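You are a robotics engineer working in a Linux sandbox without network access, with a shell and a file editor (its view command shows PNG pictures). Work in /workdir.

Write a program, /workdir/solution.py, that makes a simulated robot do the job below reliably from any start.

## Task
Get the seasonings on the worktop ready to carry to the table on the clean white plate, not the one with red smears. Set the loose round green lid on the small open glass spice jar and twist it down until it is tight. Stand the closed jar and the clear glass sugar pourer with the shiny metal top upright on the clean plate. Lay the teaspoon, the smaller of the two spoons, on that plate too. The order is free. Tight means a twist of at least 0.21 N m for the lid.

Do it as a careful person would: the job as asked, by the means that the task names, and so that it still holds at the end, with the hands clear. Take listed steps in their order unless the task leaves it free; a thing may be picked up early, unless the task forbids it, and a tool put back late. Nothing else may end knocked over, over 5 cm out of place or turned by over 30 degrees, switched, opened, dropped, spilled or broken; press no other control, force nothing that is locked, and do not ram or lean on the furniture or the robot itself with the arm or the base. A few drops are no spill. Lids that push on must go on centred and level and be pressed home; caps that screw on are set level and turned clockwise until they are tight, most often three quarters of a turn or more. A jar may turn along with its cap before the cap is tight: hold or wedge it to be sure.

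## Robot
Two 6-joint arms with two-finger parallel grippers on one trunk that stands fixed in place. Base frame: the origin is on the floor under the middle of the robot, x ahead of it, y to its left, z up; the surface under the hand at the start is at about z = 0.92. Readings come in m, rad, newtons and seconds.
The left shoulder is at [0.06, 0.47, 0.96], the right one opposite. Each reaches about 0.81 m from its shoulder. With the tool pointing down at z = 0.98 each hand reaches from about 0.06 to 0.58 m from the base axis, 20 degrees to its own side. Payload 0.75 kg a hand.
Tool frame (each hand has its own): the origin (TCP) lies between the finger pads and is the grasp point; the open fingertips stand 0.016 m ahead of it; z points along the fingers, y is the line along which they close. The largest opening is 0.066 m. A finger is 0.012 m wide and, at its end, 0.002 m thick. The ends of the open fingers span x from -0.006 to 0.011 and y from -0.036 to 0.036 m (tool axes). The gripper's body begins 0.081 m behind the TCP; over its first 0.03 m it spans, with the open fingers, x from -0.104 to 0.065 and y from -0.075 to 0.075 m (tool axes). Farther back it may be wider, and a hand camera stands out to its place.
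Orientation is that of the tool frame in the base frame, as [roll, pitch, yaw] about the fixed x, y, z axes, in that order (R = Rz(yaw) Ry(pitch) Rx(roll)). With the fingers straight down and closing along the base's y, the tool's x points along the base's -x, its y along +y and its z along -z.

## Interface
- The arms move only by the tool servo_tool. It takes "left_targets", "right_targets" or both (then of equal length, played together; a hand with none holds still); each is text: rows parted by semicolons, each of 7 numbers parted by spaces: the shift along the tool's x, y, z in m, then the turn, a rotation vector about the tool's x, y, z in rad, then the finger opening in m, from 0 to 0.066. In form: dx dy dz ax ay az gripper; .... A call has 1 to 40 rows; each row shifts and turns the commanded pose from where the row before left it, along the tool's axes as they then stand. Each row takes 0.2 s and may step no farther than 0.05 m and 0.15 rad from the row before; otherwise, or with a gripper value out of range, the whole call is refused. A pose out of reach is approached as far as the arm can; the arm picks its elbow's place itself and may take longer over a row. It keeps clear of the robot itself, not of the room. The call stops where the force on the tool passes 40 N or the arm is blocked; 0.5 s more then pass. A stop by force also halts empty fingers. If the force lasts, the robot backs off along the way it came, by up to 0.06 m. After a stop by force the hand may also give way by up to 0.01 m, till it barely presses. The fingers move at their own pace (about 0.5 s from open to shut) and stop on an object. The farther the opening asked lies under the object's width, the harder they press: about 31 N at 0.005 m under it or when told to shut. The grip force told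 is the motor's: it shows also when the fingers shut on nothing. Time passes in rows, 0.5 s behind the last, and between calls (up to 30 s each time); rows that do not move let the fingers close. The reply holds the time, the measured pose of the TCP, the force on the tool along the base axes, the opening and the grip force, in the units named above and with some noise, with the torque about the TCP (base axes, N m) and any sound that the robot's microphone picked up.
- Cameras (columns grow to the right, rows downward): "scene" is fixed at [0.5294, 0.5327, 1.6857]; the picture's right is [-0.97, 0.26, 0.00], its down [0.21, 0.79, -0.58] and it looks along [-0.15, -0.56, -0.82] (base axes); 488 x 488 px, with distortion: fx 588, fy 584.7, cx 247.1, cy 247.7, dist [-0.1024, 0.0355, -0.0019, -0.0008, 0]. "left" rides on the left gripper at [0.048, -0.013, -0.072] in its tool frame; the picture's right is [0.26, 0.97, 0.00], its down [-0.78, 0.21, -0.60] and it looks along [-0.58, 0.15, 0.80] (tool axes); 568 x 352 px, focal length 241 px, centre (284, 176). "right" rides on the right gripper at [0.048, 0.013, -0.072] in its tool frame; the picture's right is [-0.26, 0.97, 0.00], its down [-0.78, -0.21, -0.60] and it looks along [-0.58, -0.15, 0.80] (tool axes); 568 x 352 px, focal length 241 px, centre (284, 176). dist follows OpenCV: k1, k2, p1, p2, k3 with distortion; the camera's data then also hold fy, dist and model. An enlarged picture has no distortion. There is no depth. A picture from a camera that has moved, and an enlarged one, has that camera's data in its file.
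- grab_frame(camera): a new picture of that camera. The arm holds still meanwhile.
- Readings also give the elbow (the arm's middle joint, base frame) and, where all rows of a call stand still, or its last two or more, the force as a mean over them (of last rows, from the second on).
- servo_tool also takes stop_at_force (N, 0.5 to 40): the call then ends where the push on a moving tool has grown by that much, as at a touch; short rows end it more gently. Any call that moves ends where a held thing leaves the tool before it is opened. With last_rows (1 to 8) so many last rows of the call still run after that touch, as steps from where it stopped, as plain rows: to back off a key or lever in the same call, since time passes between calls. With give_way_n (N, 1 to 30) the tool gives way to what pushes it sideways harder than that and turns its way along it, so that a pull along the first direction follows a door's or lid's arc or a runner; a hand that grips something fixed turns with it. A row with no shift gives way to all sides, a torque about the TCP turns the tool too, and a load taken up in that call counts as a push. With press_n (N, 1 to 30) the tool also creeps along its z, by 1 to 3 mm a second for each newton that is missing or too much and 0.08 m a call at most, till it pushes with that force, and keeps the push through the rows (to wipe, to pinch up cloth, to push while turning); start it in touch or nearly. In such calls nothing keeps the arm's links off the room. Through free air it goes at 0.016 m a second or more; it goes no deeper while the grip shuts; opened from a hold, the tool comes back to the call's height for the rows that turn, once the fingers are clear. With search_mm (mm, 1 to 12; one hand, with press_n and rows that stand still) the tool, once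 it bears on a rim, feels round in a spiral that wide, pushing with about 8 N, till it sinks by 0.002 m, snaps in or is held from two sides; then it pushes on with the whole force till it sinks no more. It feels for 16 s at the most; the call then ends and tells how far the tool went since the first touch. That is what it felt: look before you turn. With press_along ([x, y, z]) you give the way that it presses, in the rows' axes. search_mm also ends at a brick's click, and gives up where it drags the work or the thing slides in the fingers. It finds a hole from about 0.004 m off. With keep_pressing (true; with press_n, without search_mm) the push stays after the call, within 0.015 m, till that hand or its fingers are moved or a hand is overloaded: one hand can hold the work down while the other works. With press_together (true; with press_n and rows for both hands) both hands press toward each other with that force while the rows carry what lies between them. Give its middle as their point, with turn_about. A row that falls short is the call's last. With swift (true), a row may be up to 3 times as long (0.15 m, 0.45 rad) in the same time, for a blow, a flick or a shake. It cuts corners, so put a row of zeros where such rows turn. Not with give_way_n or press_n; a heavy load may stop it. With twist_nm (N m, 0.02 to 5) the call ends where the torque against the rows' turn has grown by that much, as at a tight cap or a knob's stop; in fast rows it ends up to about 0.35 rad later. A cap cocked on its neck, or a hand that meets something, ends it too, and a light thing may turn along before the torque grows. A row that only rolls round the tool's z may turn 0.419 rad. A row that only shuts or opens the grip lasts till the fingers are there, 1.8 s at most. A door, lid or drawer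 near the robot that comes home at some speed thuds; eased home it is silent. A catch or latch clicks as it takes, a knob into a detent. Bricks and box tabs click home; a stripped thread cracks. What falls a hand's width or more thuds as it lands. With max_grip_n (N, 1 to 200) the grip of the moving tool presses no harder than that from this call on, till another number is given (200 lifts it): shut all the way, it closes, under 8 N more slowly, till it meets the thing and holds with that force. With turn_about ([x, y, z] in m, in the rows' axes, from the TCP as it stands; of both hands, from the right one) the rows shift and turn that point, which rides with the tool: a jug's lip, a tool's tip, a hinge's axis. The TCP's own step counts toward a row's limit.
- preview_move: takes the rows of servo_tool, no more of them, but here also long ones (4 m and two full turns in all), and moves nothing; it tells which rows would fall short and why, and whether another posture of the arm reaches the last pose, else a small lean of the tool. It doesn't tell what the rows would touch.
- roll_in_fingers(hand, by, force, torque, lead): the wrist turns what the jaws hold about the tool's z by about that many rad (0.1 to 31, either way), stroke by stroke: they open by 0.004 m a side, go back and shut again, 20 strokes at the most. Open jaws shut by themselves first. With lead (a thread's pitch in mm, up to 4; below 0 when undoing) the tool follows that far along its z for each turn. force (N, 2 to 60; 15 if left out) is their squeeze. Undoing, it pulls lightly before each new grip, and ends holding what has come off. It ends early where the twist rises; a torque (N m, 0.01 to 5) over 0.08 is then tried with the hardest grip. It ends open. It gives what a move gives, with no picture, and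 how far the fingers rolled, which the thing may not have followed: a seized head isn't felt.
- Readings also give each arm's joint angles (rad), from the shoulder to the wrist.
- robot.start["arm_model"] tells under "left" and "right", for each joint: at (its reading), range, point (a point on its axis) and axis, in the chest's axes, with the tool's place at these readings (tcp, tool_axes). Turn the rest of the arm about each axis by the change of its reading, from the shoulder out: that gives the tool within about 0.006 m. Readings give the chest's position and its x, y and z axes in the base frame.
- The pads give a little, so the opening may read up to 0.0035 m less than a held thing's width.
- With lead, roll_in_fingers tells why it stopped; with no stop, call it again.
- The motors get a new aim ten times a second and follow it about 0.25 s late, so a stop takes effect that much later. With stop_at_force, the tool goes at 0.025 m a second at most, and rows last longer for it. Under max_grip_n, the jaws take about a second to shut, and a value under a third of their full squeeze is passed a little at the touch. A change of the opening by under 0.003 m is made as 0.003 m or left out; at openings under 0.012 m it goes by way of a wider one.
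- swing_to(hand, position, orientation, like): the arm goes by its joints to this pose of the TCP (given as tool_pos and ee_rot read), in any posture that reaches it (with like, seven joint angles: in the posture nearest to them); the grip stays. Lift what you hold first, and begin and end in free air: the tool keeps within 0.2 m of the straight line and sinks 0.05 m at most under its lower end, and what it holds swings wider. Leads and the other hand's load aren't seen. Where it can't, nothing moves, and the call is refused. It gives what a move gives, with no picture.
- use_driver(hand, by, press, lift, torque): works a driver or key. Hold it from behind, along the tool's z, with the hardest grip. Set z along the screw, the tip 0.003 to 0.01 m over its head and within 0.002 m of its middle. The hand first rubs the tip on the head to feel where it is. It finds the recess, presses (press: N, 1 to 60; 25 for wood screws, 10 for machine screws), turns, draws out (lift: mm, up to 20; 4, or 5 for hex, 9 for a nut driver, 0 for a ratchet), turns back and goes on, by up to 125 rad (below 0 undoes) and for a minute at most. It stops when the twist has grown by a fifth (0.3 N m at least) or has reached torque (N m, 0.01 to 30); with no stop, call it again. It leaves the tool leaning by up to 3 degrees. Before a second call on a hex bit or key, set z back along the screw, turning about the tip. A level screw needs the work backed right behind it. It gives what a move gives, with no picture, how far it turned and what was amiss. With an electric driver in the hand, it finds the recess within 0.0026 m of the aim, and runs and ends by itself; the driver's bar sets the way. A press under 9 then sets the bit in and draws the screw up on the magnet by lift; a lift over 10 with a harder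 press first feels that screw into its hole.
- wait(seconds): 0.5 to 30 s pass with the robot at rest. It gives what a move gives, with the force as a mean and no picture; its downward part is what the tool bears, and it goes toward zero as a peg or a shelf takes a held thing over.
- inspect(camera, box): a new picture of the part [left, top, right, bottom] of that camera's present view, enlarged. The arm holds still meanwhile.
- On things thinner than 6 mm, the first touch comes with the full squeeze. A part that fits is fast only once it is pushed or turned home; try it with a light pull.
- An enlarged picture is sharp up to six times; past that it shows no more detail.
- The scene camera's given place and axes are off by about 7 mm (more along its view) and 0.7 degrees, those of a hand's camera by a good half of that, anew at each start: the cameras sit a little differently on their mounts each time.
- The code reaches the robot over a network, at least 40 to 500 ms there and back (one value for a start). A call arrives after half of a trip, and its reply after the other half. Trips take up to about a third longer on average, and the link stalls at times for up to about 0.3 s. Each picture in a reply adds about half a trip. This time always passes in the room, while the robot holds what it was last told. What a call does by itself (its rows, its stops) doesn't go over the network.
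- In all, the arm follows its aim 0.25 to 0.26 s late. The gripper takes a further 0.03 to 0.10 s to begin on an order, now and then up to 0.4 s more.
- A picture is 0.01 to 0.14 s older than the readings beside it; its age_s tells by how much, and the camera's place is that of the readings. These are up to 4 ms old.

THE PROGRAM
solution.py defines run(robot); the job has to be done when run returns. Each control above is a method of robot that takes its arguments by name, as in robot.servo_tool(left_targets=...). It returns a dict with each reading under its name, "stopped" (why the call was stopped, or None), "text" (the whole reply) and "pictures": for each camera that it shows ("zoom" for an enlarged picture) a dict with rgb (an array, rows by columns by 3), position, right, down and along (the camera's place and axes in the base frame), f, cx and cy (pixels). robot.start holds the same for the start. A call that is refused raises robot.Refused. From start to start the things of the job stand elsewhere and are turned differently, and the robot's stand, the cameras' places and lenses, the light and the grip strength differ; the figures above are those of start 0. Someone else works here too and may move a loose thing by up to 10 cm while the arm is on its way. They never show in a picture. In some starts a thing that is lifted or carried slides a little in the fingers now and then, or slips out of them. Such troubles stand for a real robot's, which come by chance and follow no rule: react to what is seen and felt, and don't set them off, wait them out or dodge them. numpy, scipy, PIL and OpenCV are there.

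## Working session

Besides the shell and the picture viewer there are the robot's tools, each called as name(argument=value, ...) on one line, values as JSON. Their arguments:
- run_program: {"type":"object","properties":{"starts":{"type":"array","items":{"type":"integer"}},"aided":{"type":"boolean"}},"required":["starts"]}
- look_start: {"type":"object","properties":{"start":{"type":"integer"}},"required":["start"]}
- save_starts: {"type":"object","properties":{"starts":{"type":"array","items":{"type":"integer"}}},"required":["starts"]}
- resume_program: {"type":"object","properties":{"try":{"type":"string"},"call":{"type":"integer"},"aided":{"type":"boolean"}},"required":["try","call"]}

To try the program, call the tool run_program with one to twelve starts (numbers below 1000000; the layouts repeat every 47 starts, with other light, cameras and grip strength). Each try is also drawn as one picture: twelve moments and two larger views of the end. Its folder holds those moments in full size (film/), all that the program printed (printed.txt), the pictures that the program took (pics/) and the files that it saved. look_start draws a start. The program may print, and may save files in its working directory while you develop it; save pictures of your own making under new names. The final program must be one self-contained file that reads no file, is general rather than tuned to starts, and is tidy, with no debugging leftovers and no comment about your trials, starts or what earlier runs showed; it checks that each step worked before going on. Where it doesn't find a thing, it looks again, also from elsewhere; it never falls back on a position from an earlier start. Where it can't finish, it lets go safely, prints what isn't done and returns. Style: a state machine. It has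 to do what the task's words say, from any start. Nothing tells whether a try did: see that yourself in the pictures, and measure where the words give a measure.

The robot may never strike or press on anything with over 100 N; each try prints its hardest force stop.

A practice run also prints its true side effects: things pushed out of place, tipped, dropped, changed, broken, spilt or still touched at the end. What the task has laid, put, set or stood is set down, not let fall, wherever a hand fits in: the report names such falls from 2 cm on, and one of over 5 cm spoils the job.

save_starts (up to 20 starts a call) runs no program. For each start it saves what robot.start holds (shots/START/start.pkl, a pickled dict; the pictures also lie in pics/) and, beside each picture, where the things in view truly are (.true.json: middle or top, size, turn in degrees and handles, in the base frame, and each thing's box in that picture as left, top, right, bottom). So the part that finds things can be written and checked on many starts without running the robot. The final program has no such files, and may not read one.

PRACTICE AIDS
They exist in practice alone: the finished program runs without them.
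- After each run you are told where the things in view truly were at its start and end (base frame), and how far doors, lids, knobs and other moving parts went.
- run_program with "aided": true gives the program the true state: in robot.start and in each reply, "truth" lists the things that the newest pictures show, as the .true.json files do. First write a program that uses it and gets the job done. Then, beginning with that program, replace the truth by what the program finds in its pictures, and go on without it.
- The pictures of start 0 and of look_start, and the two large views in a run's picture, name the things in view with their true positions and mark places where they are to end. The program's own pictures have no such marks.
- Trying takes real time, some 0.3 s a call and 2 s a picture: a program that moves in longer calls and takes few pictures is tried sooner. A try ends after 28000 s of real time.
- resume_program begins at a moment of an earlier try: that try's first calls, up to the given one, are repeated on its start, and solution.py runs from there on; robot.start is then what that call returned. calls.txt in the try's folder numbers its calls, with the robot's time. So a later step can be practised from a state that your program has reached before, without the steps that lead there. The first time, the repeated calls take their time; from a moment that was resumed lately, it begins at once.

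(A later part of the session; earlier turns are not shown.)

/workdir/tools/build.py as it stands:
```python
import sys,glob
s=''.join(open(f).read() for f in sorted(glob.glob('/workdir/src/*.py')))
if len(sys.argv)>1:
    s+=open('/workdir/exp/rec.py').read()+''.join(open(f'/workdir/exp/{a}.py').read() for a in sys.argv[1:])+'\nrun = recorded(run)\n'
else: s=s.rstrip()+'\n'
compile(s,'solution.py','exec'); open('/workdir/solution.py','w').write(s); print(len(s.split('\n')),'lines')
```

```bash
cd /workdir && cat src/e_plan.py
```

```text
# ---------------------------------------------------------------- the scene

# Round things as stacks of cylinders: radius, top.
BODIES = {"plate": [(0.1, 0.02)], "lid": [(0.0193, 0.018)], "jar": [(0.0215, 0.083), (0.0193, 0.104)],
          "pourer": [(0.034, 0.1), (0.024, 0.117), (0.0135, 0.135)]}
LOW_THINGS = ("plate", "lid", "spoon")
PLATE_PROFILE = ([0.062, 0.1, 0.101], [0.006, 0.02, 0.0])
# Clutter counts as tall, but for the shallow blue dish.
CLUTTER_TOPS = np.array([0.1, 0.036])
LID_SEAT = 0.089


def cylinders(name, frame):
    """A thing with its foot in this pose, as upright cylinders: x, y, radius, top."""
    if name == "spoon":
        along = apply(frame, SPOON[:, :1] * [1, 0, 0])
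        return np.c_[along[:, :2], SPOON[:, 1] + 0.002, along[:, 2] + SPOON[:, 2] + 0.002]
    return np.array([[*frame[:2, 3], radius, frame[2, 3] + top] for radius, top in BODIES[name]])


def skin(name, frame):
    """Points all round a thing, from its foot to its top."""
    ring = np.array([heading(a) for a in np.linspace(0, 2 * np.pi, 4 if name == "spoon" else 16, endpoint=False)])
    return np.concatenate([[x, y, z] + radius * ring for x, y, radius, top in cylinders(name, frame)
                           for z in (frame[2, 3], top)])


class Scene:
    """Where the things of the job are, and what else stands on the worktop."""

    def __init__(self):
        self.places, self.capped = {}, False
        self.edge = 0.25
        self.crowding = np.zeros(SEARCH.shape + (2,), np.float32)

    def chart(self, views):
        """Takes whatever isn't bare wood, nor a thing of the job, for clutter."""
        views = [view.without([skin(name, self.frame(name)) for name in self.places]) for view in views]
        seen = sum(v.from_above(v.clear, SEARCH) for v in views)
        wood = sum(v.from_above(v.clear * v.colours["wood"], SEARCH) for v in views)
        rows = wood.sum(1) / (seen.sum(1) + 1)
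        front = max(range(8, 50), key=lambda i: rows[i:i + 6].min() - rows[i - 3:i].min())
        self.edge = SEARCH.place([front, 0])[0]
        taken = (wood < 0.7 * seen) & (seen > 1.5)
        taken[:front + 3] = False
        for x, y, radius, _ in self.solids():
            taken &= np.linalg.norm(SEARCH.points()[..., :2] - [x, y], axis=2) > radius + 0.015
        taken = ndimage.binary_opening(taken, np.ones((3, 3)))
        blue = sum(v.from_above(v.clear * v.colours["blue"], SEARCH, 0.022) for v in views) > 0.4 * seen + 0.5
        blue = ndimage.binary_closing(ndimage.binary_opening(blue, np.ones((2, 2))), np.ones((13, 13)))
        shallow = ndimage.distance_transform_edt(~blue) < 4.5
        tall = ndimage.binary_opening(taken & ~shallow, np.ones((3, 3)))
        for k, cells in enumerate((tall, taken)):
            self.crowding[..., k] = np.maximum(0.2 - SEARCH.step * (ndimage.distance_transform_edt(~cells) - 1), 0)

    def looks(self, name):
        return "closed jar" if name == "jar" and self.capped else name

    def off_plate_centre(self, place):
        return np.linalg.norm(place[..., :2] - self.places["plate"][:2], axis=-1)

    def on_plate(self, name):
        """Whether the spoon lies within the plate's rim, or a round thing stands on its flat middle."""
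        if name not in self.places or "plate" not in self.places:
            return False
        parts = cylinders(name, self.frame(name))
        limit = 0.102 if name == "spoon" else PLATE_PROFILE[0][0] + 0.55 * parts[0, 2]
        return (self.off_plate_centre(parts) + parts[:, 2]).max() < limit

    def shift(self, name, place):
        """Notes a thing's new place; the plate takes along what is on it."""
        if name == "plate":
            for other in list(filter(self.on_plate, self.places)):
                self.places[other] = self.places[other] + place - self.places["plate"]
        self.places[name] = place

    def floor(self, name, place):
        """How high over the worktop a thing's foot rests at a place."""
        if name == "plate" or "plate" not in self.places:
            return 0.0
        if name == "spoon":
            feet = self.off_plate_centre(place + np.outer([-0.065, 0.047], heading(place[2])))
        else:
            feet = abs(self.off_plate_centre(place) + np.array([-1, 1]) * BODIES[name][0][0])
        return np.interp(feet, *PLATE_PROFILE).mean()

    def frame(self, name, place=None):
        place = self.places[name] if place is None else place
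        return pose([place[0], place[1], TABLE + self.floor(name, place)], rot_z(place[2]))

    def solids(self, skip=()):
        return np.concatenate([cylinders(name, self.frame(name)) for name in self.places if name not in skip]
                              + [[[0, 0, 0, 0]]])

    def gap(self, points, solids):
        """The least distance from points to these cylinders or to the clutter."""
        points = points.reshape(-1, 3)
        points = points[points[:, 2] < TABLE + 0.2]
        if not len(points):
            return 0.1
        side = np.c_[np.hypot(points[:, :1] - solids[:, 0], points[:, 1:2] - solids[:, 1]) - solids[:, 2],
                     0.2 - sample(self.crowding, SEARCH.cells(points)[:, ::-1])]
        over = points[:, 2:] - np.r_[solids[:, 3], TABLE + CLUTTER_TOPS]
        return np.hypot(np.maximum(side, 0), np.maximum(over, 0)).min()


# ---------------------------------------------------------------- planning

def box_points(spans):
    axes = [np.linspace(low, high, int((high - low) / 0.022) + 2) for low, high in spans]
    return np.array(list(itertools.product(*axes)))


HAND_POINTS = np.concatenate([box_points(box) for box in HAND_BOXES])


def finger_points(opening):
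    return np.array([[x, side * (opening / 2 + y), 0.016 - back] for back in np.linspace(0, 0.08, 8) for side in (-1, 1)
                     for x in (-0.001 - 0.16 * back, 0.01 + 0.33 * back) for y in (0, 0.002 + 0.42 * back)])


def hold(point, pad, pitch, tilt=0.0, turn=0.0):
    """The tool's pose, in a thing's own axes, that brings a point between the pads to a point of the thing."""
    axes = rot([tilt, 0, 0]) @ tool_axes(turn, pitch)
    return pose(np.array(point) - axes @ pad, axes)


# The ways to hold each thing, with a cost for the less safe ones.
HOLDS = {
    "spoon": [(hold([-0.003, 0, 0.0105 + 0.03 * tilt ** 2], [0.0045, 0, 0.009], pitch, tilt, turn), pitch + 60 * tilt ** 2)
              for pitch in (0, 0.25, 0.5, 0.7) for tilt in (0, -0.15, 0.15, -0.3, 0.3) for turn in (0, np.pi)],
    "lid": [(hold([0, 0, 0.011], [0.0045, 0, 0.007], pitch), pitch) for pitch in (0, 0.25, 0.5, 0.65)],
    "jar": [(hold([0, 0, height], [0.0045, 0, 0.004], pitch), abs(pitch - 0.75))
            for height, pitch in ((0.07, 0.25), (0.064, 0.5), (0.06, 0.75), (0.06, 0.9), (0.06, 1.05))],
    "pourer": [(hold([0, 0, 0.1245 + min(0.012 / np.cos(pitch), 0.0075 / np.sin(pitch))], [0.0045, 0, 0.004], pitch),
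                abs(pitch - 0.8)) for pitch in (0.5, 0.65, 0.8, 0.95, 1.1)],
}
CAP_HOLD = hold([0, 0, 0.005], [0, 0, 0.016], 0.0)
STEADY_HOLD = hold([0, 0, 0.068], [0.0045, 0, 0.006], 1.5)
OPENINGS = {"spoon": 0.026, "lid": 0.054, "jar": OPEN, "pourer": 0.056}
LIFT = 0.016
TOO_COSTLY = 25.0
RELAY_REACH = {"spoon": 0.56, "jar": 0.66, "pourer": 0.66}


def risk(gap):
    return np.exp((0.01 - gap) / 0.005) if gap > 0.002 else np.inf


def strain(arm, tool):
    """A cost for poses near the end of an arm's reach or with its forearm rolled far."""
    q = arm.solve(tool, 0.02)
    return np.inf if q is None else 0.25 * q[3] ** 2 + 0.02 * q[5] ** 2 + np.exp((0.74 - q[2]) / 0.1)


def above(arm, tool):
    """A pose over this one, and nearer to the shoulder if need be, with all of the hand higher than the things."""
    lowest = apply(tool, np.r_[HAND_POINTS, finger_points(OPEN)])[:, 2].min()
    for back in np.arange(0, 0.25, 0.02):
        high = shifted(tool, max(TABLE + 0.17 - lowest, 0) * UP - back * heading(arm.azimuth(tool[:3, 3])))
        if arm.solve(high, 0.04) is not None:
            return high
    return None


def stand_off(tool):
    """The pose from which the hand has its last look at a thing, and to which it first withdraws."""
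    return shifted(tool, 0.015 * UP - 0.045 * tool[:3, 2])


def between(a, b, count):
    step = difference(b, a)
    return [pose(a[:3, 3] + s * step[:3], rot(s * step[3:]) @ a[:3, :3]) for s in np.linspace(0, 1, count)]


class Move:
    """A plan to carry a thing: the arm, its hold, the two places, and the tool's poses on the way."""

    def __init__(self, cost, name=None, arm=None, grasp=None, start=None, goal=None, way=None):
        self.cost, self.name, self.arm, self.grasp = cost, name, arm, grasp
        self.start, self.goal, self.way = start, goal, way


class Planner:
    """Picks grasps and ways that keep a hand, and what it carries, clear of all else."""

    def __init__(self, scene, name):
        self.scene, self.name = scene, name
        self.others, self.tall = scene.solids([name]), scene.solids((name,) + LOW_THINGS)
        self.low = scene.solids([name, "jar", "pourer"])
        self.loose = scene.solids([name, "plate"])
        self.fingers = finger_points(OPENINGS[name])

    def hand_gap(self, tools, on_plate=False):
        body = np.array([apply(tool, HAND_POINTS) for tool in tools])
        fingers = np.array([apply(tool, self.fingers) for tool in tools])
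        return min(self.scene.gap(body, self.others), body[..., 2].min() - TABLE + 0.005,
                   self.scene.gap(fingers, self.loose if on_plate else self.others))

    def reach_cost(self, arm, place, grasp, bound=np.inf):
        """The cost of bringing the open hand down to a thing at a place, or up from it."""
        frame = self.scene.frame(self.name, place)
        tool = frame @ grasp
        cost = max(strain(arm, tool), strain(arm, shifted(tool, LIFT * UP)))
        if cost < bound:
            near = stand_off(tool)
            high = above(arm, near)
            if high is None or arm.solve(near) is None:
                return np.inf
            tools = between(tool, near, 4)[:-1] + between(near, high, 5)
            cost += risk(self.hand_gap(tools, frame[2, 3] > TABLE))
        return cost

    def turned(self, arm, place, grasp):
        """A place with each turn that is worth trying: round things can be taken from any side."""
        if self.name == "spoon":
            return [place]
        wide = 2.0 if grasp[2, 2] < -0.99 else 1.0
        return [np.r_[place[:2], arm.azimuth(place) + turn] for turn in wide * np.linspace(-1, 1, 9)]

    def best_reaches(self, arm, goals, grasp, count):
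        """The cheapest few of (cost, place) for reaching the goals with a grasp."""
        best = []
        for place, extra in sorted(goals, key=lambda goal: goal[1]):
            bound = best[-1][0] if len(best) == count else TOO_COSTLY
            if extra > bound:
                break
            options = [(extra + self.reach_cost(arm, p, grasp, bound - extra), p) for p in self.turned(arm, place, grasp)]
            best = sorted(best + [min(options, key=lambda o: o[0])], key=lambda o: o[0])[:count]
        return [option for option in best if option[0] < TOO_COSTLY]

    def carry(self, arm, start, goal, grasp, bend):
        """A low way, bent sideways by `bend`, for carrying the thing: its cost and the tool's poses."""
        line = goal[:2] - start[:2]
        length = np.linalg.norm(line) + 1e-6
        lean = np.arctan2(-grasp[1, 0], -grasp[0, 0])
        turns = [wrap(p[2] + lean - arm.azimuth(p)) for p in (start, goal)]
        shares = np.linspace(0, 1, int(max(length / 0.015, abs(turns[1] - turns[0]) / 0.2)) + 2)
        route = (start[:2] + np.outer(shares, line)
                 + np.outer(bend * np.sin(np.pi * shares), [-line[1], line[0]]) / length)
        frames = [pose([*xy, TABLE], rot_z(arm.azimuth(xy) + turn - lean))
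                  for xy, turn in zip(route, np.interp(shares, [0, 1], turns))]
        skins = np.array([skin(self.name, frame) for frame in frames])
        over = np.hypot(skins[..., :1] - self.low[:, 0], skins[..., 1:2] - self.low[:, 1]).min(1) < self.low[:, 2] + 0.012
        ground = np.where(over, self.low[:, 3] - TABLE, 0).max(1)
        heights = LIFT + (ground - 0.6 * np.linalg.norm(route[:, None] - route, axis=2)).max(1)
        heights = np.maximum(heights, 0.03 * (self.name in LOW_THINGS))
        way = [shifted(frame, height * UP) @ grasp for frame, height in zip(frames, heights)]
        cost = max(strain(arm, tool) for tool in way) + length + 4 * abs(bend)
        cost += 30 * max(self.scene.edge + 0.03 - route[:, 0].min(), 0)
        if cost < np.inf:
            cost += risk(min(self.hand_gap(way), self.scene.gap(skins + heights[:, None, None] * UP, self.tall)))
        return cost, way

    def deliver(self, arm, start, grasp, ends, cost=0.0, bound=TOO_COSTLY):
        """The best move of a thing that is held at `start` to one of the ends (cost, place)."""
        best = Move(bound)
        for put_cost, goal in ends:
            for bend in (0, 0.03, -0.03, 0.06, -0.06, 0.1, -0.1, 0.15, -0.15):
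                if cost + put_cost + 4 * abs(bend) < best.cost:
                    carry_cost, way = self.carry(arm, start, goal, grasp, bend)
                    if cost + put_cost + carry_cost < best.cost:
                        best = Move(cost + put_cost + carry_cost, self.name, arm, grasp, start, goal, way)
        return best

    def picks(self, arms, holds):
        """All that can take the thing where it is, as (cost, arm, number of the hold, place), the cheapest first."""
        picks = [(extra + self.reach_cost(arm, place, grasp), arm, k, place)
                 for arm in arms for k, (grasp, extra) in enumerate(holds)
                 for place in self.turned(arm, self.scene.places[self.name], grasp)]
        return sorted((pick for pick in picks if pick[0] < TOO_COSTLY), key=lambda pick: pick[0])

    def move(self, arms, goals, bound=TOO_COSTLY):
        """The best move of the thing to one of the goals (place, cost); its arm is None if there is none."""
        best, ends, holds = Move(bound), {}, HOLDS[self.name]
        least = min([extra for _, extra in goals], default=np.inf)
        for cost, arm, k, place in self.picks(arms, holds)[:30]:
            if cost + least < best.cost:
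                if (arm, k) not in ends:
                    ends[arm, k] = self.best_reaches(arm, goals, holds[k][0], 3)
                move = self.deliver(arm, place, holds[k][0], ends[arm, k], cost, best.cost)
                best = move if move.arm else best
        return best


def plate_goals(scene, name):
    """Places on the plate for a thing, with costs, that leave room for those still to come."""
    centre = scene.places["plate"] * [1, 1, 0]
    if name == "spoon":
        # Its bowl points to the jar's side, as the jar is the slimmer neighbour.
        return [(centre + 0.047 * heading(np.pi + side) + (side + turn) * UP, abs(side - 0.2) + 0.6 * (turn < 0))
                for side in np.linspace(-0.8, 1.0, 10) for turn in (np.pi / 2, -np.pi / 2)]
    spots = {}
    for thing in ("jar", "pourer"):
        radius = BODIES[thing][0][0]
        places = np.array([centre + (reach - radius) * heading(a) for reach in (0.05, 0.055, 0.06, 0.065)
                           for a in np.linspace(0, 2 * np.pi, 24, endpoint=False)])
        solids = scene.solids(["plate", "jar", "pourer"] if name == "jar" else ["plate", "pourer"])
        gaps = (np.linalg.norm(places[:, None, :2] - solids[:, :2], axis=2) - solids[:, 2]).min(1) - radius
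        slope = np.maximum(scene.off_plate_centre(places) + radius + 0.007 - PLATE_PROFILE[0][0], 0) / radius
        spots[thing] = places, np.array([risk(gap + 0.002) for gap in gaps]) + 6 * slope ** 2
    places, costs = spots[name]
    if name == "jar":
        others, other_costs = spots["pourer"]
        gaps = np.linalg.norm(places[:, None] - others, axis=2) - BODIES["jar"][0][0] - BODIES["pourer"][0][0]
        other_costs = other_costs + 25 * np.linalg.norm(others[:, :2] - scene.places["pourer"][:2], axis=1)
        costs = costs + (np.vectorize(risk, otypes=[float])(gaps) + other_costs - other_costs.min()).min(1)
    return [(place, cost) for place, cost in zip(places, costs) if cost < costs.min() + 2]


def free_spots(scene, name):
    """Places on the bare worktop for a thing, with a cost for near neighbours and for the worktop's edge."""
    spots, solids = [], scene.solids([name])
    for x, y in itertools.product(scene.edge + np.arange(0.05, 0.28, 0.025), np.arange(-0.35, 0.16, 0.025)):
        place = np.array([x, y, 0.0])
        radius = 0.07 if name == "spoon" else BODIES[name][0][0]
        gap = scene.gap(place + TABLE * UP, solids) - radius
        if gap > 0.015:
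            spots.append((place, 0.02 / gap + 0.04 / (x - scene.edge)))
    return spots


def steady_cost(scene, left, place):
    """The cost of the left hand's level hold on the jar at a place, and the tool's pose for it."""
    tool = scene.frame("jar", np.r_[place[:2], left.azimuth(place)]) @ STEADY_HOLD
    if strain(left, tool) == np.inf:
        return np.inf, tool
    near = stand_off(tool)
    tools = between(tool, near, 3) + between(near, shifted(near, 0.15 * UP), 6)
    points = np.array([apply(t, np.r_[HAND_POINTS, finger_points(OPEN)]) for t in tools])
    return strain(left, tool) + risk(scene.gap(points, scene.solids(["jar"]))), tool


def work_cost(scene, left, right, place):
    """How well a place suits the jar while the left hand steadies it and the right one screws the lid on."""
    top = pose([place[0], place[1], TABLE + LID_SEAT], rot_z(right.azimuth(place))) @ CAP_HOLD
    cost = strain(right, shifted(top, 0.03 * UP))
    if cost < np.inf:
        solids = scene.solids(["jar"])
        sweep = np.array([apply(top @ pose(axes=rot_z(a)), finger_points(OPEN)) for a in np.linspace(0, np.pi, 7)])
        cost += risk(scene.gap(sweep, solids) - 0.005) + steady_cost(scene, left, place)[0]
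        if "lid" in scene.places:
            to_lid = (scene.places["lid"] - place) * [1, 1, 0]
            cost += risk(np.linalg.norm(to_lid) - 0.07) + risk(0.03 + to_lid @ heading(left.azimuth(place)))
        cost += strain(left, scene.frame("jar", np.r_[place[:2], left.azimuth(place)]) @ HOLDS["jar"][3][0])
    return cost + 0.04 / max(place[0] - scene.edge, 0.001)


def relay_spots(scene, left, name):
    """Free places from which the left hand can take a thing easily."""
    spots = []
    for place, cost in free_spots(scene, name):
        far = left.reach(place) - RELAY_REACH[name]
        turns = left.azimuth(place) + np.arange(8) * np.pi / 4 if name == "spoon" else [0.0]
        spots += [(place + turn * UP, cost + np.exp(far / 0.05) + (name == "spoon") * abs(np.sin(turn - turns[0])))
                  for turn in turns if far < 0.02]
    return spots


def spots_apart(scene, name, neighbour, least):
    """Free places for a thing that lie at least so far from its neighbour."""
    spots = [(place, cost, np.linalg.norm((place - scene.places[neighbour])[:2])) for place, cost in free_spots(scene, name)]
    return [(place, cost + 0.2 / distance) for place, cost, distance in spots if distance > least]


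def lid_spots(scene, right):
    """Free places to the right of the jar where the right hand can take the lid from straight above."""
    return [(place, cost + 5 * abs(right.reach(place) - 0.42)) for place, cost in free_spots(scene, "lid")
            if right.reach(place) < 0.52 and place[1] < min(scene.places["jar"][1] - 0.1, -0.2)]
```

```bash
cd /workdir && cat src/f_job.py | head -270
```

```text
# ---------------------------------------------------------------- seeing and handling

# Poses of the hands for looking: azimuth toward the middle, reach, height, pitch, roll.
SURVEY = [(0.45, 0.32, 1.19, 0.0, -0.6), (0.57, 0.44, 1.13, 0.0, -1.6), (0.9, 0.42, 1.19, 0.15, -0.6),
          (1.05, 0.48, 1.13, 0.17, 0.0), (0.85, 0.51, 1.19, 0.5, 0.4), (0.75, 0.56, 1.13, 0.5, -0.2),
          (0.75, 0.45, 1.12, 0.0, 0.6), (0.5, 0.42, 1.19, 0.15, 1.2), (0.7, 0.36, 1.12, 0.6, 0.0)]
PARKED = (0.9, 0.19, 1.27, 0.45, 0.25)
THINGS = ("plate", "jar", "pourer", "lid", "spoon")
WEIGHTS = {"spoon": 0.02, "lid": 0.01, "jar": 0.1, "pourer": 0.25}
WIDTHS = {"spoon": (0.0011, 0.012), "lid": (0.031, 0.043), "jar": (0.036, 0.047), "pourer": (0.015, 0.036)}
# How far from its last place the teaspoon is sought: a spoon beyond that is the other one.
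STRAY = {"spoon": 0.22}


class Trouble(Exception):
    """A step didn't work out as planned."""


def station(arm, azimuth, reach, height, pitch, roll):
    side = 1 if arm.side == "left" else -1
    position = SHOULDER[arm.side] * [1, 1, 0] + reach * heading(-side * azimuth) + height * UP
    return pose(position, tool_axes(-side * azimuth, pitch, side * roll))


class Worker:
    """The two arms and the cameras, with what they know of the scene: finds things and moves them."""

    def __init__(self, robot):
        self.robot = robot
        self.arms = self.left, self.right = Arm(robot, "left"), Arm(robot, "right")
        self.camera, self.scene = SceneCamera(), Scene()
        self.held = None
        self.doubts = {}
        self.false_alarms = collections.Counter()
        self.viewpoints = itertools.cycle([0.0, 0.12, -0.12])

    def trace(self, *a, **k):
        pass

    def look(self, owner, around=None, radius=0.0, arms=None):
        """A view without what the arms cover; enlarged to a radius round a place, if one is given."""
        if around is None:
            picture = self.robot.grab_frame(camera=owner.side)["pictures"][owner.side]
        else:
            ring = [[*around[:2], TABLE] + radius * heading(a) + rise * UP for a in range(7) for rise in (0, 0.1)]
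            picture = self.robot.inspect(camera=owner.side, box=owner.plain_view.box_round(ring))["pictures"]["zoom"]
        hulls = [hull for arm in arms or self.arms
                 for hull in arm.finger_hulls() + ([] if arm is owner else arm.body_hulls())]
        view = View(owner, picture, hulls, around is not None)
        if around is None:
            owner.plain_view = view
        return view

    def watch(self, place, radius):
        """Enlarged views of a place from the scene camera and from the parked hands."""
        return [self.look(owner, place, radius) for owner in (self.camera, *filter(self.is_parked, self.arms))]

    def look_round(self):
        """Views of the worktop from the hands' stations, which differ each time, and from the scene camera."""
        views, turn = [], next(self.viewpoints)
        for arm in self.arms:
            for azimuth, *rest in SURVEY:
                self.travel(arm, station(arm, azimuth + turn, *rest))
                views.append(self.look(arm))
            self.park(arm)
        self.look(self.camera)
        return views + self.watch([0.45, 0.0], 0.3)

    def unblocked(self, views, name, place):
        """The views without the parts where other things stand in front of this one."""
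        middle = np.array([place[0], place[1], TABLE])
        frames = {other: self.scene.frame(other) for other in ("jar", "pourer") if other in self.scene.places}
        if self.held:
            frames[self.held.name] = self.held.arm.tool @ np.linalg.inv(self.held.grasp)
        frames.pop(name, None)
        return [view.without([skin(other, frame) for other, frame in frames.items() if name == "plate"
                              or np.linalg.norm(frame[:3, 3] - view.eye) < np.linalg.norm(middle - view.eye)])
                for view in views]

    def search(self, name, views, near, within):
        """The score and the place of the best match for a thing, on the worktop or on the plate."""
        scene, kind, fits = self.scene, self.scene.looks(name), []
        places = [near] + find(kind, views, near, within)
        if name != "plate" and "plate" in scene.places and scene.off_plate_centre(near) < within + 0.08:
            places += find(kind, views, scene.places["plate"], 0.09, PLATE_PROFILE[1][0] + 0.002)
        for place in places:
            clear = self.unblocked(views, name, place)
            place = refine(kind, place, clear, scene.floor(name, place))
            fits.append((match(kind, place[None], clear, 0.004, scene.floor(name, place))[0][0], place))
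        return max(fits, key=lambda fit: fit[0] + 0.04 * (fit is fits[0]))

    def review(self, arm, focus, skip=None):
        """Checks the things against new pictures; tells whether all are where they were."""
        scene, views, same = self.scene, self.watch(focus, 0.17) + [self.look(arm)], True
        for name in [name for name in THINGS if name in scene.places]:
            old = scene.places[name]
            clear = self.unblocked(views, name, old)
            (score,), (seen,) = match(scene.looks(name), old[None], clear, 0.004, scene.floor(name, old))
            self.trace("review", thing=name, seen=seen, score=score, place=old)
            if seen < 0.5 or score > (0.12 if scene.on_plate(name) else 0.55) or name == skip:
                continue
            margin = 0.15 * (1 + self.false_alarms[name])
            better, new = self.search(name, clear, old, 0.13)
            if better > max(SURE[name], score + margin) and np.linalg.norm((new - old)[:2]) > 0.007:
                self.trace("moved", thing=name, score=score, new=better, shift=(new - old) * 1000)
                scene.shift(name, new)
            elif score > 0.25 - margin:
                continue
            self.doubts[name], same = old, False
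        return same

    def go(self, arm, targets, pace):
        if not arm.glide(targets, pace):
            raise Trouble(f"the {arm.side} arm was stopped: {arm.reply['stopped']}")

    def travel(self, arm, target):
        """Goes up and then over the things to a pose."""
        if target is None or arm.solve(target) is None:
            raise Trouble(f"the place is out of the {arm.side} arm's reach")
        high = above(arm, arm.tool)
        if high is not None and high[2, 3] > arm.tool[2, 3] + 0.01:
            self.go(arm, [high], 0.025)
        arm.grip = OPEN
        arm.anchor()
        if not arm.swing(target):
            raise Trouble(f"the {arm.side} arm was stopped: {arm.reply['stopped']}")

    def is_parked(self, arm):
        return np.linalg.norm(difference(station(arm, *PARKED), arm.tool)[:3]) < 0.04

    def park(self, *arms):
        for arm in arms:
            if not self.is_parked(arm):
                self.travel(arm, station(arm, *PARKED))

    def approach(self, arm, tool, skip=None):
        """Brings a hand to its stand-off before a grasp; tells whether all is still as it was planned for."""
        near = stand_off(tool)
        self.travel(arm, above(arm, near))
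        if not self.review(arm, tool[:3, 3], skip):
            return False
        self.go(arm, [near], 0.02)
        return self.review(arm, tool[:3, 3], skip)

    def take(self, name, arm, grasp, place):
        """Closes a hand on a thing from its stand-off."""
        tool = self.scene.frame(name, place) @ grasp
        arm.grip = OPENINGS[name]
        self.go(arm, [tool @ pose([0, 0, -0.02]), tool], 0.008)
        miss = arm.settle(tool)
        self.trace("at grasp", thing=name, miss=difference(arm.tool, tool), place=place)
        if miss > 0.005:
            raise Trouble(f"the hand didn't get to the {name}")
        arm.set_grip(0)
        self.trace("shut", thing=name, width=arm.width, miss=difference(arm.tool, tool))
        self.check_hold(name, arm)

    def pick_up(self, move):
        self.take(move.name, move.arm, move.grasp, move.start)
        self.held, move.arm.load = move, WEIGHTS[move.name]
        del self.scene.places[move.name]

    @staticmethod
    def holds(name, arm):
        return WIDTHS[name][0] < arm.width < WIDTHS[name][1]

    def check_hold(self, name, arm):
        if not self.holds(name, arm):
            raise Trouble(f"the {name} isn't in the fingers as it should be")

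    def release(self, arm, opening):
        arm.load = 0.0
        arm.set_grip(opening)
        self.go(arm, [arm.tool @ pose([0, 0, -0.02]), stand_off(arm.tool)], 0.01)

    def carry_to(self, goals):
        """Carries the held thing along its way, and on to another goal if the things there have moved."""
        move = leg = self.held
        for _ in range(3):
            self.go(move.arm, leg.way, 0.012)
            self.trace("carried", thing=move.name, width=move.arm.width, miss=difference(move.arm.tool, leg.way[-1]))
            self.check_hold(move.name, move.arm)
            if self.review(move.arm, leg.goal):
                return leg.goal
            planner = Planner(self.scene, move.name)
            leg = planner.deliver(move.arm, leg.goal, move.grasp, planner.best_reaches(move.arm, goals(), move.grasp, 3))
            if leg.arm is None:
                break
            move.way = move.way + leg.way
        raise Trouble(f"there is no way to set the {move.name} down")

    def set_down(self, place):
        name, arm = self.held.name, self.held.arm
        tool = self.scene.frame(name, place) @ self.held.grasp
        self.go(arm, [shifted(tool, 0.008 * UP)], 0.006)
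        arm.settle(shifted(tool, 0.008 * UP), 0.002)
        arm.glide([shifted(tool, -0.003 * UP)], 0.003)
        self.trace("down", thing=name, width=arm.width, miss=difference(arm.tool, tool))
        self.scene.places[name], self.doubts[name], self.held = place, place, None
        self.release(arm, OPENINGS[name])
        self.trace("placed", thing=name, goal=place)

    def let_go(self):
        """Takes a held thing back the way it came and sets it down, then takes both hands away."""
        move = self.held
        if move and self.holds(move.name, move.arm):
            here = np.argmin([np.linalg.norm(tool[:3, 3] - move.arm.tool[:3, 3]) for tool in move.way])
            self.go(move.arm, move.way[here::-1], 0.012)
            self.set_down(move.start)
        elif move:
            self.scene.places[move.name], self.held = move.arm.tool[:3, 3] * [1, 1, 0], None
            move.arm.load = 0.0
        for arm in (self.right, self.left):
            arm.anchor()
            if arm.tool[2, 3] < TABLE + 0.17:
                self.release(arm, max(arm.grip, min(arm.width + 0.02, OPEN)))
            self.park(arm)

    def transfer(self, name, goals, arms, bound=TOO_COSTLY):
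        """Carries a thing to one of the goals; tells whether there was a way to try it."""
        move = Planner(self.scene, name).move(arms, goals(), bound)
        self.trace("plan", thing=name, cost=move.cost, arm=move.arm and move.arm.side, goal=move.goal, grasp=move.grasp)
        if move.arm is None:
            return False
        self.park(self.right if move.arm is self.left else self.left)
        if self.approach(move.arm, self.scene.frame(name, move.start) @ move.grasp):
            self.pick_up(move)
            self.set_down(self.carry_to(goals))
        return True

    def bring(self, name, goals):
        """One move toward a thing's goals: straight there, over to the left hand, or a neighbour out of the way."""
        scene = self.scene
        for bound in (5.0, TOO_COSTLY):
            if self.transfer(name, goals, self.arms, bound):
                return
            if name in RELAY_REACH and self.left.reach(scene.places[name]) > RELAY_REACH[name] + 0.02:
                if self.transfer(name, lambda: relay_spots(scene, self.left, name), [self.right], bound):
                    return
        near = [(np.linalg.norm((place - scene.places[name])[:2]), other) for other, place in scene.places.items()
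                if other not in (name, "plate") and not scene.on_plate(other)]
        for distance, other in sorted(near):
            if distance < 0.2 and self.transfer(other, lambda: spots_apart(scene, other, name, distance + 0.06), self.arms):
                return
        raise Trouble(f"there is no free way for the {name}")


# ---------------------------------------------------------------- the job

# While it turns the lid, the right hand keeps its fingers this far round from the left hand's housing.
FINGER_BERTH = 0.7
# Torques (N m) beyond that of the free thread: the lid begins to bind, is tight, and is well past that.
BINDING, TIGHT, VERY_TIGHT = 0.11, 0.23, 0.36
# A lid that is tight after a smaller turn than this is cocked on the neck.
LEAST_TWIST = 3.0
# Heights at which the lid's lower edge may be while it is on the jar; over the last one it rests on the rim.
LID_HEIGHTS, LID_HIGH = np.arange(0.085, 0.105, 0.001), 0.0965
# The left hand's pads centre the jar between them; along its fingers, the lid is tried at these offsets.
SEAT_OFFSETS = (0.0, 0.0, 0.005, -0.005, 0.01, -0.01)
# How often a state may be entered.
PATIENCE = collections.defaultdict(lambda: 8, survey=3, choose=80, look_again=40, ready_jar=16, seat_lid=20, twist_lid=20)


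class Job(Worker):
    """The state machine: each state is a method that does one step and returns the next state."""

    def __init__(self, robot):
        super().__init__(robot)
        self.visits = collections.Counter()
        self.lid_move, self.seat_offsets = None, iter(())
```

```bash
cd /workdir && cat src/f_job.py | tail -n +271
```

```text
        self.torques, self.turned, self.tight = [0.08] * 3, 0.0, False

    def stroke(self):
        """The right wrist's angle at the start of a stroke on the lid, and the stroke's length."""
        jar = self.scene.places["jar"]
        start = self.right.azimuth(jar) - self.left.azimuth(jar) - np.pi / 2 + FINGER_BERTH
        return start, min(np.pi - 2 * FINGER_BERTH, JOINT_HIGH[5] - 0.15 - start)

    def cap_pose(self, place, floor, turn=0.0):
        """The right hand's pose for a lid at a place and height, so far into a stroke."""
        return pose([place[0], place[1], TABLE + floor], rot_z(self.right.azimuth(place) - self.stroke()[0] - turn)) @ CAP_HOLD

    def see_lid(self, place, floors):
        """Finds the lid over the jar with both hands' cameras: its place and height."""
        self.left.note(self.right.reply)
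        score, seen_at, floor = fit_lid(place, [self.look(self.left), self.look(self.right, arms=[self.right])], floors)
        self.trace("lid", thing="lid", score=score, shift=(seen_at - place) * 1000, floor=floor, place=seen_at)
        if score < 0.15:
            raise Trouble("the lid isn't where it should be")
        return seen_at, floor

    def work_spots(self):
        return [(place, cost + work_cost(self.scene, self.left, self.right, place))
                for place, cost in free_spots(self.scene, "jar")]

    def undone(self):
        """The parts of the job that are still to do, in their order, by the state that does each."""
        parts = {"lay_spoon": ("the teaspoon on the plate", self.scene.on_plate("spoon")),
                 "ready_jar": ("the lid tight on the jar", self.scene.capped and self.tight),
                 "stand_jar": ("the jar on the plate", self.scene.on_plate("jar")),
                 "stand_pourer": ("the sugar pourer on the plate", self.scene.on_plate("pourer"))}
        return {state: words for state, (words, done) in parts.items() if not done}

    def survey(self):
        """Calibrates arms and cameras, finds the things and charts the clutter."""
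        self.park(*self.arms)
        views = self.look_round()
        calibrated = calibrate(views, self.arms)
        self.scene.places = {}
        for name in THINGS:
            score, place = self.search(name, views, np.array([0.45, 0, 0]), 1.0)
            self.trace("found", thing=name, score=score, place=place)
            if score > SURE[name]:
                self.scene.places[name] = place
        self.scene.chart(views)
        self.trace("surveyed", ok=calibrated)
        return "choose" if calibrated and len(self.scene.places) == len(THINGS) else "survey"

    def choose(self):
        if self.doubts:
            return "look_again"
        return next(iter(self.undone()), "check")

    def look_again(self):
        """Finds the things whose places are in doubt, from the parked hands or else from all stations."""
        scene, all_round = self.scene, None
        self.park(*self.arms)
        for name in [name for name in THINGS if name in self.doubts]:
            old, hint = self.doubts[name], scene.places[name]
            views = self.watch(hint, 0.15)
            score, place = self.search(name, views, hint, 0.13)
            self.trace("again", thing=name, score=score, shift=(place - hint) * 1000, place=place)
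            if score < SURE[name]:
                all_round = all_round or self.look_round()
                score, place = self.search(name, all_round + views, hint, STRAY.get(name, 1.0))
                self.trace("again", thing=name, score=score, shift=(place - hint) * 1000, place=place)
            if score < SURE[name]:
                print(f"The {name} can't be found, or it doesn't stand upright.")
                del scene.places[name]
                return "finish"
            scene.places[name] = place
            del self.doubts[name]
            if old is not hint:
                self.false_alarms[name] += np.linalg.norm((place - old)[:2]) < 0.005
        return "choose"

    def lay_spoon(self):
        self.bring("spoon", lambda: plate_goals(self.scene, "spoon"))
        return "choose"

    def ready_jar(self):
        """Brings jar and lid to places where both hands can work on them."""
        scene = self.scene
        here = work_cost(scene, self.left, self.right, scene.places["jar"])
        if here > min([cost for _, cost in self.work_spots()], default=0) + (3.0 if scene.capped else 1.0):
            self.bring("jar", self.work_spots)
        elif not scene.capped and (here > 6 or not Planner(scene, "lid").picks([self.right], [(CAP_HOLD, TOO_COSTLY - 6)])):
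            self.bring("lid", lambda: lid_spots(scene, self.right))
        else:
            return "steady_jar"
        return "choose"

    def steady_jar(self):
        """The left hand takes hold of the jar where it stands."""
        self.park(self.right)
        place = self.scene.places["jar"]
        if not self.approach(self.left, steady_cost(self.scene, self.left, place)[1]):
            return "choose"
        self.take("jar", self.left, STEADY_HOLD, np.r_[place[:2], self.left.azimuth(place)])
        self.scene.places["jar"] = place = (self.left.tool @ np.linalg.inv(STEADY_HOLD))[:3, 3] * [1, 1, 0]
        if not self.scene.capped:
            return "take_lid"
        self.travel(self.right, self.cap_pose(place, 0.15))
        self.right.grip = OPENINGS["lid"]
        return "twist_lid"

    def take_lid(self):
        planner, arm, jar = Planner(self.scene, "lid"), self.right, self.scene.places["jar"]
        planner.others = np.r_[planner.others, np.insert(apply(self.left.tool, HAND_POINTS), 2, 0.005, 1)]
        picks = planner.picks([arm], [(CAP_HOLD, 0.0)])
        if not picks or work_cost(self.scene, self.left, arm, jar) > TOO_COSTLY:
            raise Trouble("the lid can't be taken where it lies now")
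        tool = self.scene.frame("lid", picks[0][3]) @ CAP_HOLD
        if not self.approach(arm, tool, skip="jar"):
            return "recover"
        over = self.cap_pose(jar, 0.118)
        high = shifted(tool, (over[2, 3] - tool[2, 3]) * UP)
        while arm.solve(high, 0.04) is None and arm.reach(high[:3, 3]) > 0.4:
            high = shifted(high, -0.01 * heading(arm.azimuth(high[:3, 3])))
        self.lid_move = Move(0.0, "lid", arm, CAP_HOLD, picks[0][3], jar, [shifted(tool, LIFT * UP), high, over])
        self.pick_up(self.lid_move)
        self.go(arm, self.lid_move.way, 0.014)
        self.seat_offsets = iter(SEAT_OFFSETS)
        return "seat_lid"

    def seat_lid(self):
        """Centres the lid over the jar and presses it down round the neck."""
        arm, offset = self.right, next(self.seat_offsets, None)
        if offset is None:
            raise Trouble("the lid doesn't go over the jar's neck")
        jar = self.scene.places["jar"] + offset * self.left.tool[:3, 2] * [1, 1, 0]
        self.go(arm, [self.cap_pose(jar, 0.11)], 0.006)
        self.check_hold("lid", arm)
        lid = arm.tool @ np.linalg.inv(CAP_HOLD)
        place, floor = self.see_lid(lid[:3, 3] * [1, 1, 0], lid[2, 3] - TABLE + np.arange(-0.006, 0.004, 0.001))
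        aim = shifted(arm.tool, np.r_[(jar - place)[:2], 0.104 - floor])
        self.go(arm, [aim], 0.004)
        arm.settle(aim, 0.0009)
        self.trace("over", thing="lid", miss=difference(arm.tool, aim))
        sank = arm.seek()
        self.trace("sought", thing="lid", miss=difference(arm.tool, aim), sank=sank)
        self.check_hold("lid", arm)
        seated = sank > 0.007 or aim[2, 3] - arm.tool[2, 3] > 0.011
        arm.anchor()
        if seated:
            self.scene.places["jar"], self.scene.capped = jar, True
            arm.grip, arm.load, self.held, self.turned = OPENINGS["lid"], 0.0, None, 0.0
        for _ in range(4):
            self.go(arm, [shifted(arm.tool, 0.025 * UP)], 0.005)
            arm.anchor()
            if not arm.adrift:
                break
        return "twist_lid" if seated else "seat_lid"

    def grip_lid(self, turn=0.0):
        """Closes the right hand on the lid that is on the jar; tells whether the lid sits down on the neck."""
        arm, jar = self.right, self.scene.places["jar"]
        self.go(arm, [self.cap_pose(jar, LID_SEAT + 0.012, turn)], 0.015)
        place, floor = self.see_lid(jar, LID_HEIGHTS)
        tool = self.cap_pose(place, floor if floor > LID_HIGH else LID_SEAT, turn)
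        self.go(arm, [tool], 0.005)
        arm.settle(tool, 0.001)
        arm.set_grip(0)
        self.check_hold("lid", arm)
        return floor < LID_HIGH

    def leave_lid(self):
        self.right.set_grip(OPENINGS["lid"])
        self.go(self.right, [shifted(self.right.tool, 0.016 * UP)], 0.008)

    def twist_lid(self):
        """One stroke of the wrist, clockwise, that ends early when the lid is tight."""
        arm, room, twists, firm = self.right, self.stroke()[1], [], False
        if not self.grip_lid() and self.turned < LEAST_TWIST:
            return "undo_lid"
        arm.glide([shifted(arm.tool, -0.003 * UP)], 0.003)
        while room > 0.02 and not firm:
            binding = self.torques[-1] - np.median(self.torques) > BINDING
            step = min(0.05 if binding or not twists else 0.2, room)
            self.torques.append(arm.roll(step))
            room, self.turned = room - step, self.turned + step
            twists.append(self.torques[-1] - np.median(self.torques))
            firm = min(twists[-2:]) > VERY_TIGHT or (len(twists) > 9 and np.median(twists[-9:]) > TIGHT)
        self.trace("stroke", thing="lid", torques=[int(100 * t) for t in self.torques[-len(twists):]], turned=self.turned)
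        if firm and self.turned < LEAST_TWIST:
            return "undo_lid"
        self.leave_lid()
        if not firm:
            return "twist_lid"
        self.tight = True
        self.park(arm)
        self.release(self.left, OPEN)
        self.doubts["jar"] = self.scene.places["jar"]
        return "choose"

    def undo_lid(self):
        """Turns back a lid that binds too early or rests on the rim, and lifts it off for another try."""
        arm = self.right
        while self.turned > 0:
            back = min(self.turned + 0.3, self.stroke()[1])
            self.leave_lid()
            self.grip_lid(back)
            arm.roll(-back)
            self.turned -= back - 0.2
        self.held, self.scene.capped, self.torques = self.lid_move, False, [0.08] * 3
        self.go(arm, [shifted(arm.tool, 0.022 * UP)], 0.004)
        return "seat_lid"

    def stand_jar(self):
        self.bring("jar", lambda: plate_goals(self.scene, "jar"))
        return "choose"

    def stand_pourer(self):
        self.bring("pourer", lambda: plate_goals(self.scene, "pourer"))
        return "choose"

    def recover(self):
        """Lets go of everything, sees whether the lid is on the jar, and doubts every place."""
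        scene = self.scene
        self.let_go()
        if len(scene.places) + scene.capped < len(THINGS):
            return "survey"
        if not self.tight:
            jar = scene.places["jar"]
            lid = scene.places.pop("lid", jar)
            scene.capped = fit_lid(jar, self.watch(jar, 0.1), LID_HEIGHTS)[0] > SURE["lid"]
            if not scene.capped:
                scene.places["lid"] = lid
        self.doubts = {name: self.doubts.get(name, place) for name, place in scene.places.items()}
        return "choose"

    def check(self):
        """A last look at the plate and all that is on it."""
        self.doubts = dict(self.scene.places)
        return "choose" if self.look_again() == "choose" and self.undone() else "finish"

    def work(self, state="survey"):
        while state != "finish" and self.visits[state] < PATIENCE[state]:
            self.trace("state", state=state)
            self.visits[state] += 1
            try:
                state = getattr(self, state)()
            except Exception as trouble:
                self.trace("trouble", text=__import__("traceback").format_exc())
                print(f"In {state}: {trouble}.")
                state = "recover"
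        with contextlib.suppress(Trouble, self.robot.Refused):
            self.let_go()
        for words in self.undone().values():
            print(f"Not done: {words}.")


def run(robot):
    Job(robot).work()
```

```bash
cd /workdir && cp -r src src_ctx6 && python3 tools/build.py dev && cat exp/rec.py && cat tools/sum.py && ls exp tools
```

```text
1683 lines


# ---- development only
import pickle, copy, traceback
np.set_printoptions(suppress=True, linewidth=200, precision=2)
LOG = []
def mark(name, **k): LOG.append(('mark', dict(k, name=name), {}))
class Rec:
    def __init__(s, robot):
        s.r = robot; s.start = robot.start; s.Refused = robot.Refused; s.truth = {}; s.keep('start', {}, robot.start)
    def keep(s, n, k, r):
        c = dict(r); c['pictures'] = {}
        for t in r.get('truth') or []: s.truth[t['name']] = t
        if n != 'start':
            for cam, p in (r.get('pictures') or {}).items():
                p = dict(p); p['png'] = cv2.imencode('.png', np.asarray(p.pop('rgb')))[1]; c['pictures'][cam] = p
        LOG.append((n, k, c))
    def __getattr__(s, n):
        f = getattr(s.r, n)
        def call(**k):
            try: r = f(**k)
            except s.Refused as e:
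                mark('refused', call_name=n, text=str(e), truth=s.truth, places={}, tools=[]); raise
            s.keep(n, k, r); return r
        return call
def recorded(f):
    def run(robot):
        try: f(Rec(robot))
        except Exception: print(traceback.format_exc()[-900:])
        finally: pickle.dump(LOG, open('log.pkl', 'wb'))
    return run
"""one-paragraph summary of runs: moves, alarms, lid data, worst errors"""
exec(open('/workdir/tools/lib.py').read())
for d in sys.argv[1:]:
    if not os.path.exists(d+'/log.pkl'): continue
    M=marks(d); o=[]; off=frame_offset(d); worst={}
    for m in M:
        n=m['name']; t=m['truth'].get(NAMES.get(m.get('thing')))
        if n=='surveyed' and not m['ok']: o.append('BADCAL')
        if n=='plan' and m['arm']: o.append('%s:%s%.0f'%(m['thing'][:3],m['arm'][0],m['cost']))
        if n=='moved': o.append('MOVED %s@%d(%.0f,%.0f)'%(m['thing'][:3],m['call'],*m['shift'][:2]))
        if n=='state' and m['state']=='recover': o.append('RECOVER@%d'%m['call'])
        if n=='trouble' and 'Trouble' not in m['text'][-150:]: o.append('EXC '+m['text'][-300:])
        if n=='state' and m['state']=='undo_lid': o.append('UNDO@%d'%m['call'])
        if n=='refused': o.append('refused@%d'%m['call'])
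        if n=='sought': o.append('sank%.0f'%(m['sank']*1e3))
        if n=='lid': o.append('f%.0f'%(m['floor']*1e3))
        if n=='stroke': o.append('T%.1f:%d'%(m.get('turned',0),max(m['torques'])))
        if n=='at grasp' and np.linalg.norm(m['miss'][:3])>.003: o.append('miss%.0f@%d'%(np.linalg.norm(m['miss'][:3])*1e3,m['call']))
        if n=='down' and abs(m['miss'][2])>.003: o.append('down%+.0f@%d'%(m['miss'][2]*1e3,m['call']))
        if n=='carried' and m['thing']=='spoon' and m['width']<.003: o.append('rolled')
        if n=='again' and t:
            e=np.linalg.norm(m['place'][:2]-off[:2]-t['centre'][:2])*1e3
            if e>6 or m['score']<.4: o.append('again %s@%d %.2f/%.0f'%(m['thing'][:3],m['call'],m['score'],e))
    T=M[-1]['truth']
    print(d[5:],' '.join(o),'| tilts',[T[NAMES[k]]['tilt'] for k in('spoon','jar','pourer','lid')],'lid-jar %.0f'%(1e3*(T['lid']['centre'][2]-T['spice jar']['centre'][2])))
exp:
common.py
dev.py
e10.py
e2.py
e3.py
e4.py
e5.py
e6.py
e7.py
e8.py
e9.py
kin2.py
rec.py
snap.py
sv.py

tools:
aims.py
align.py
ba.py
build.py
dry.py
ds.py
ed.py
fit.py
geo.py
kin.py
lib.py
margin.py
mont.py
ov.py
rd.py
replay_again.py
replay_review.py
resume.py
stats_.py
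sum.py
svy.py
tr.py
```

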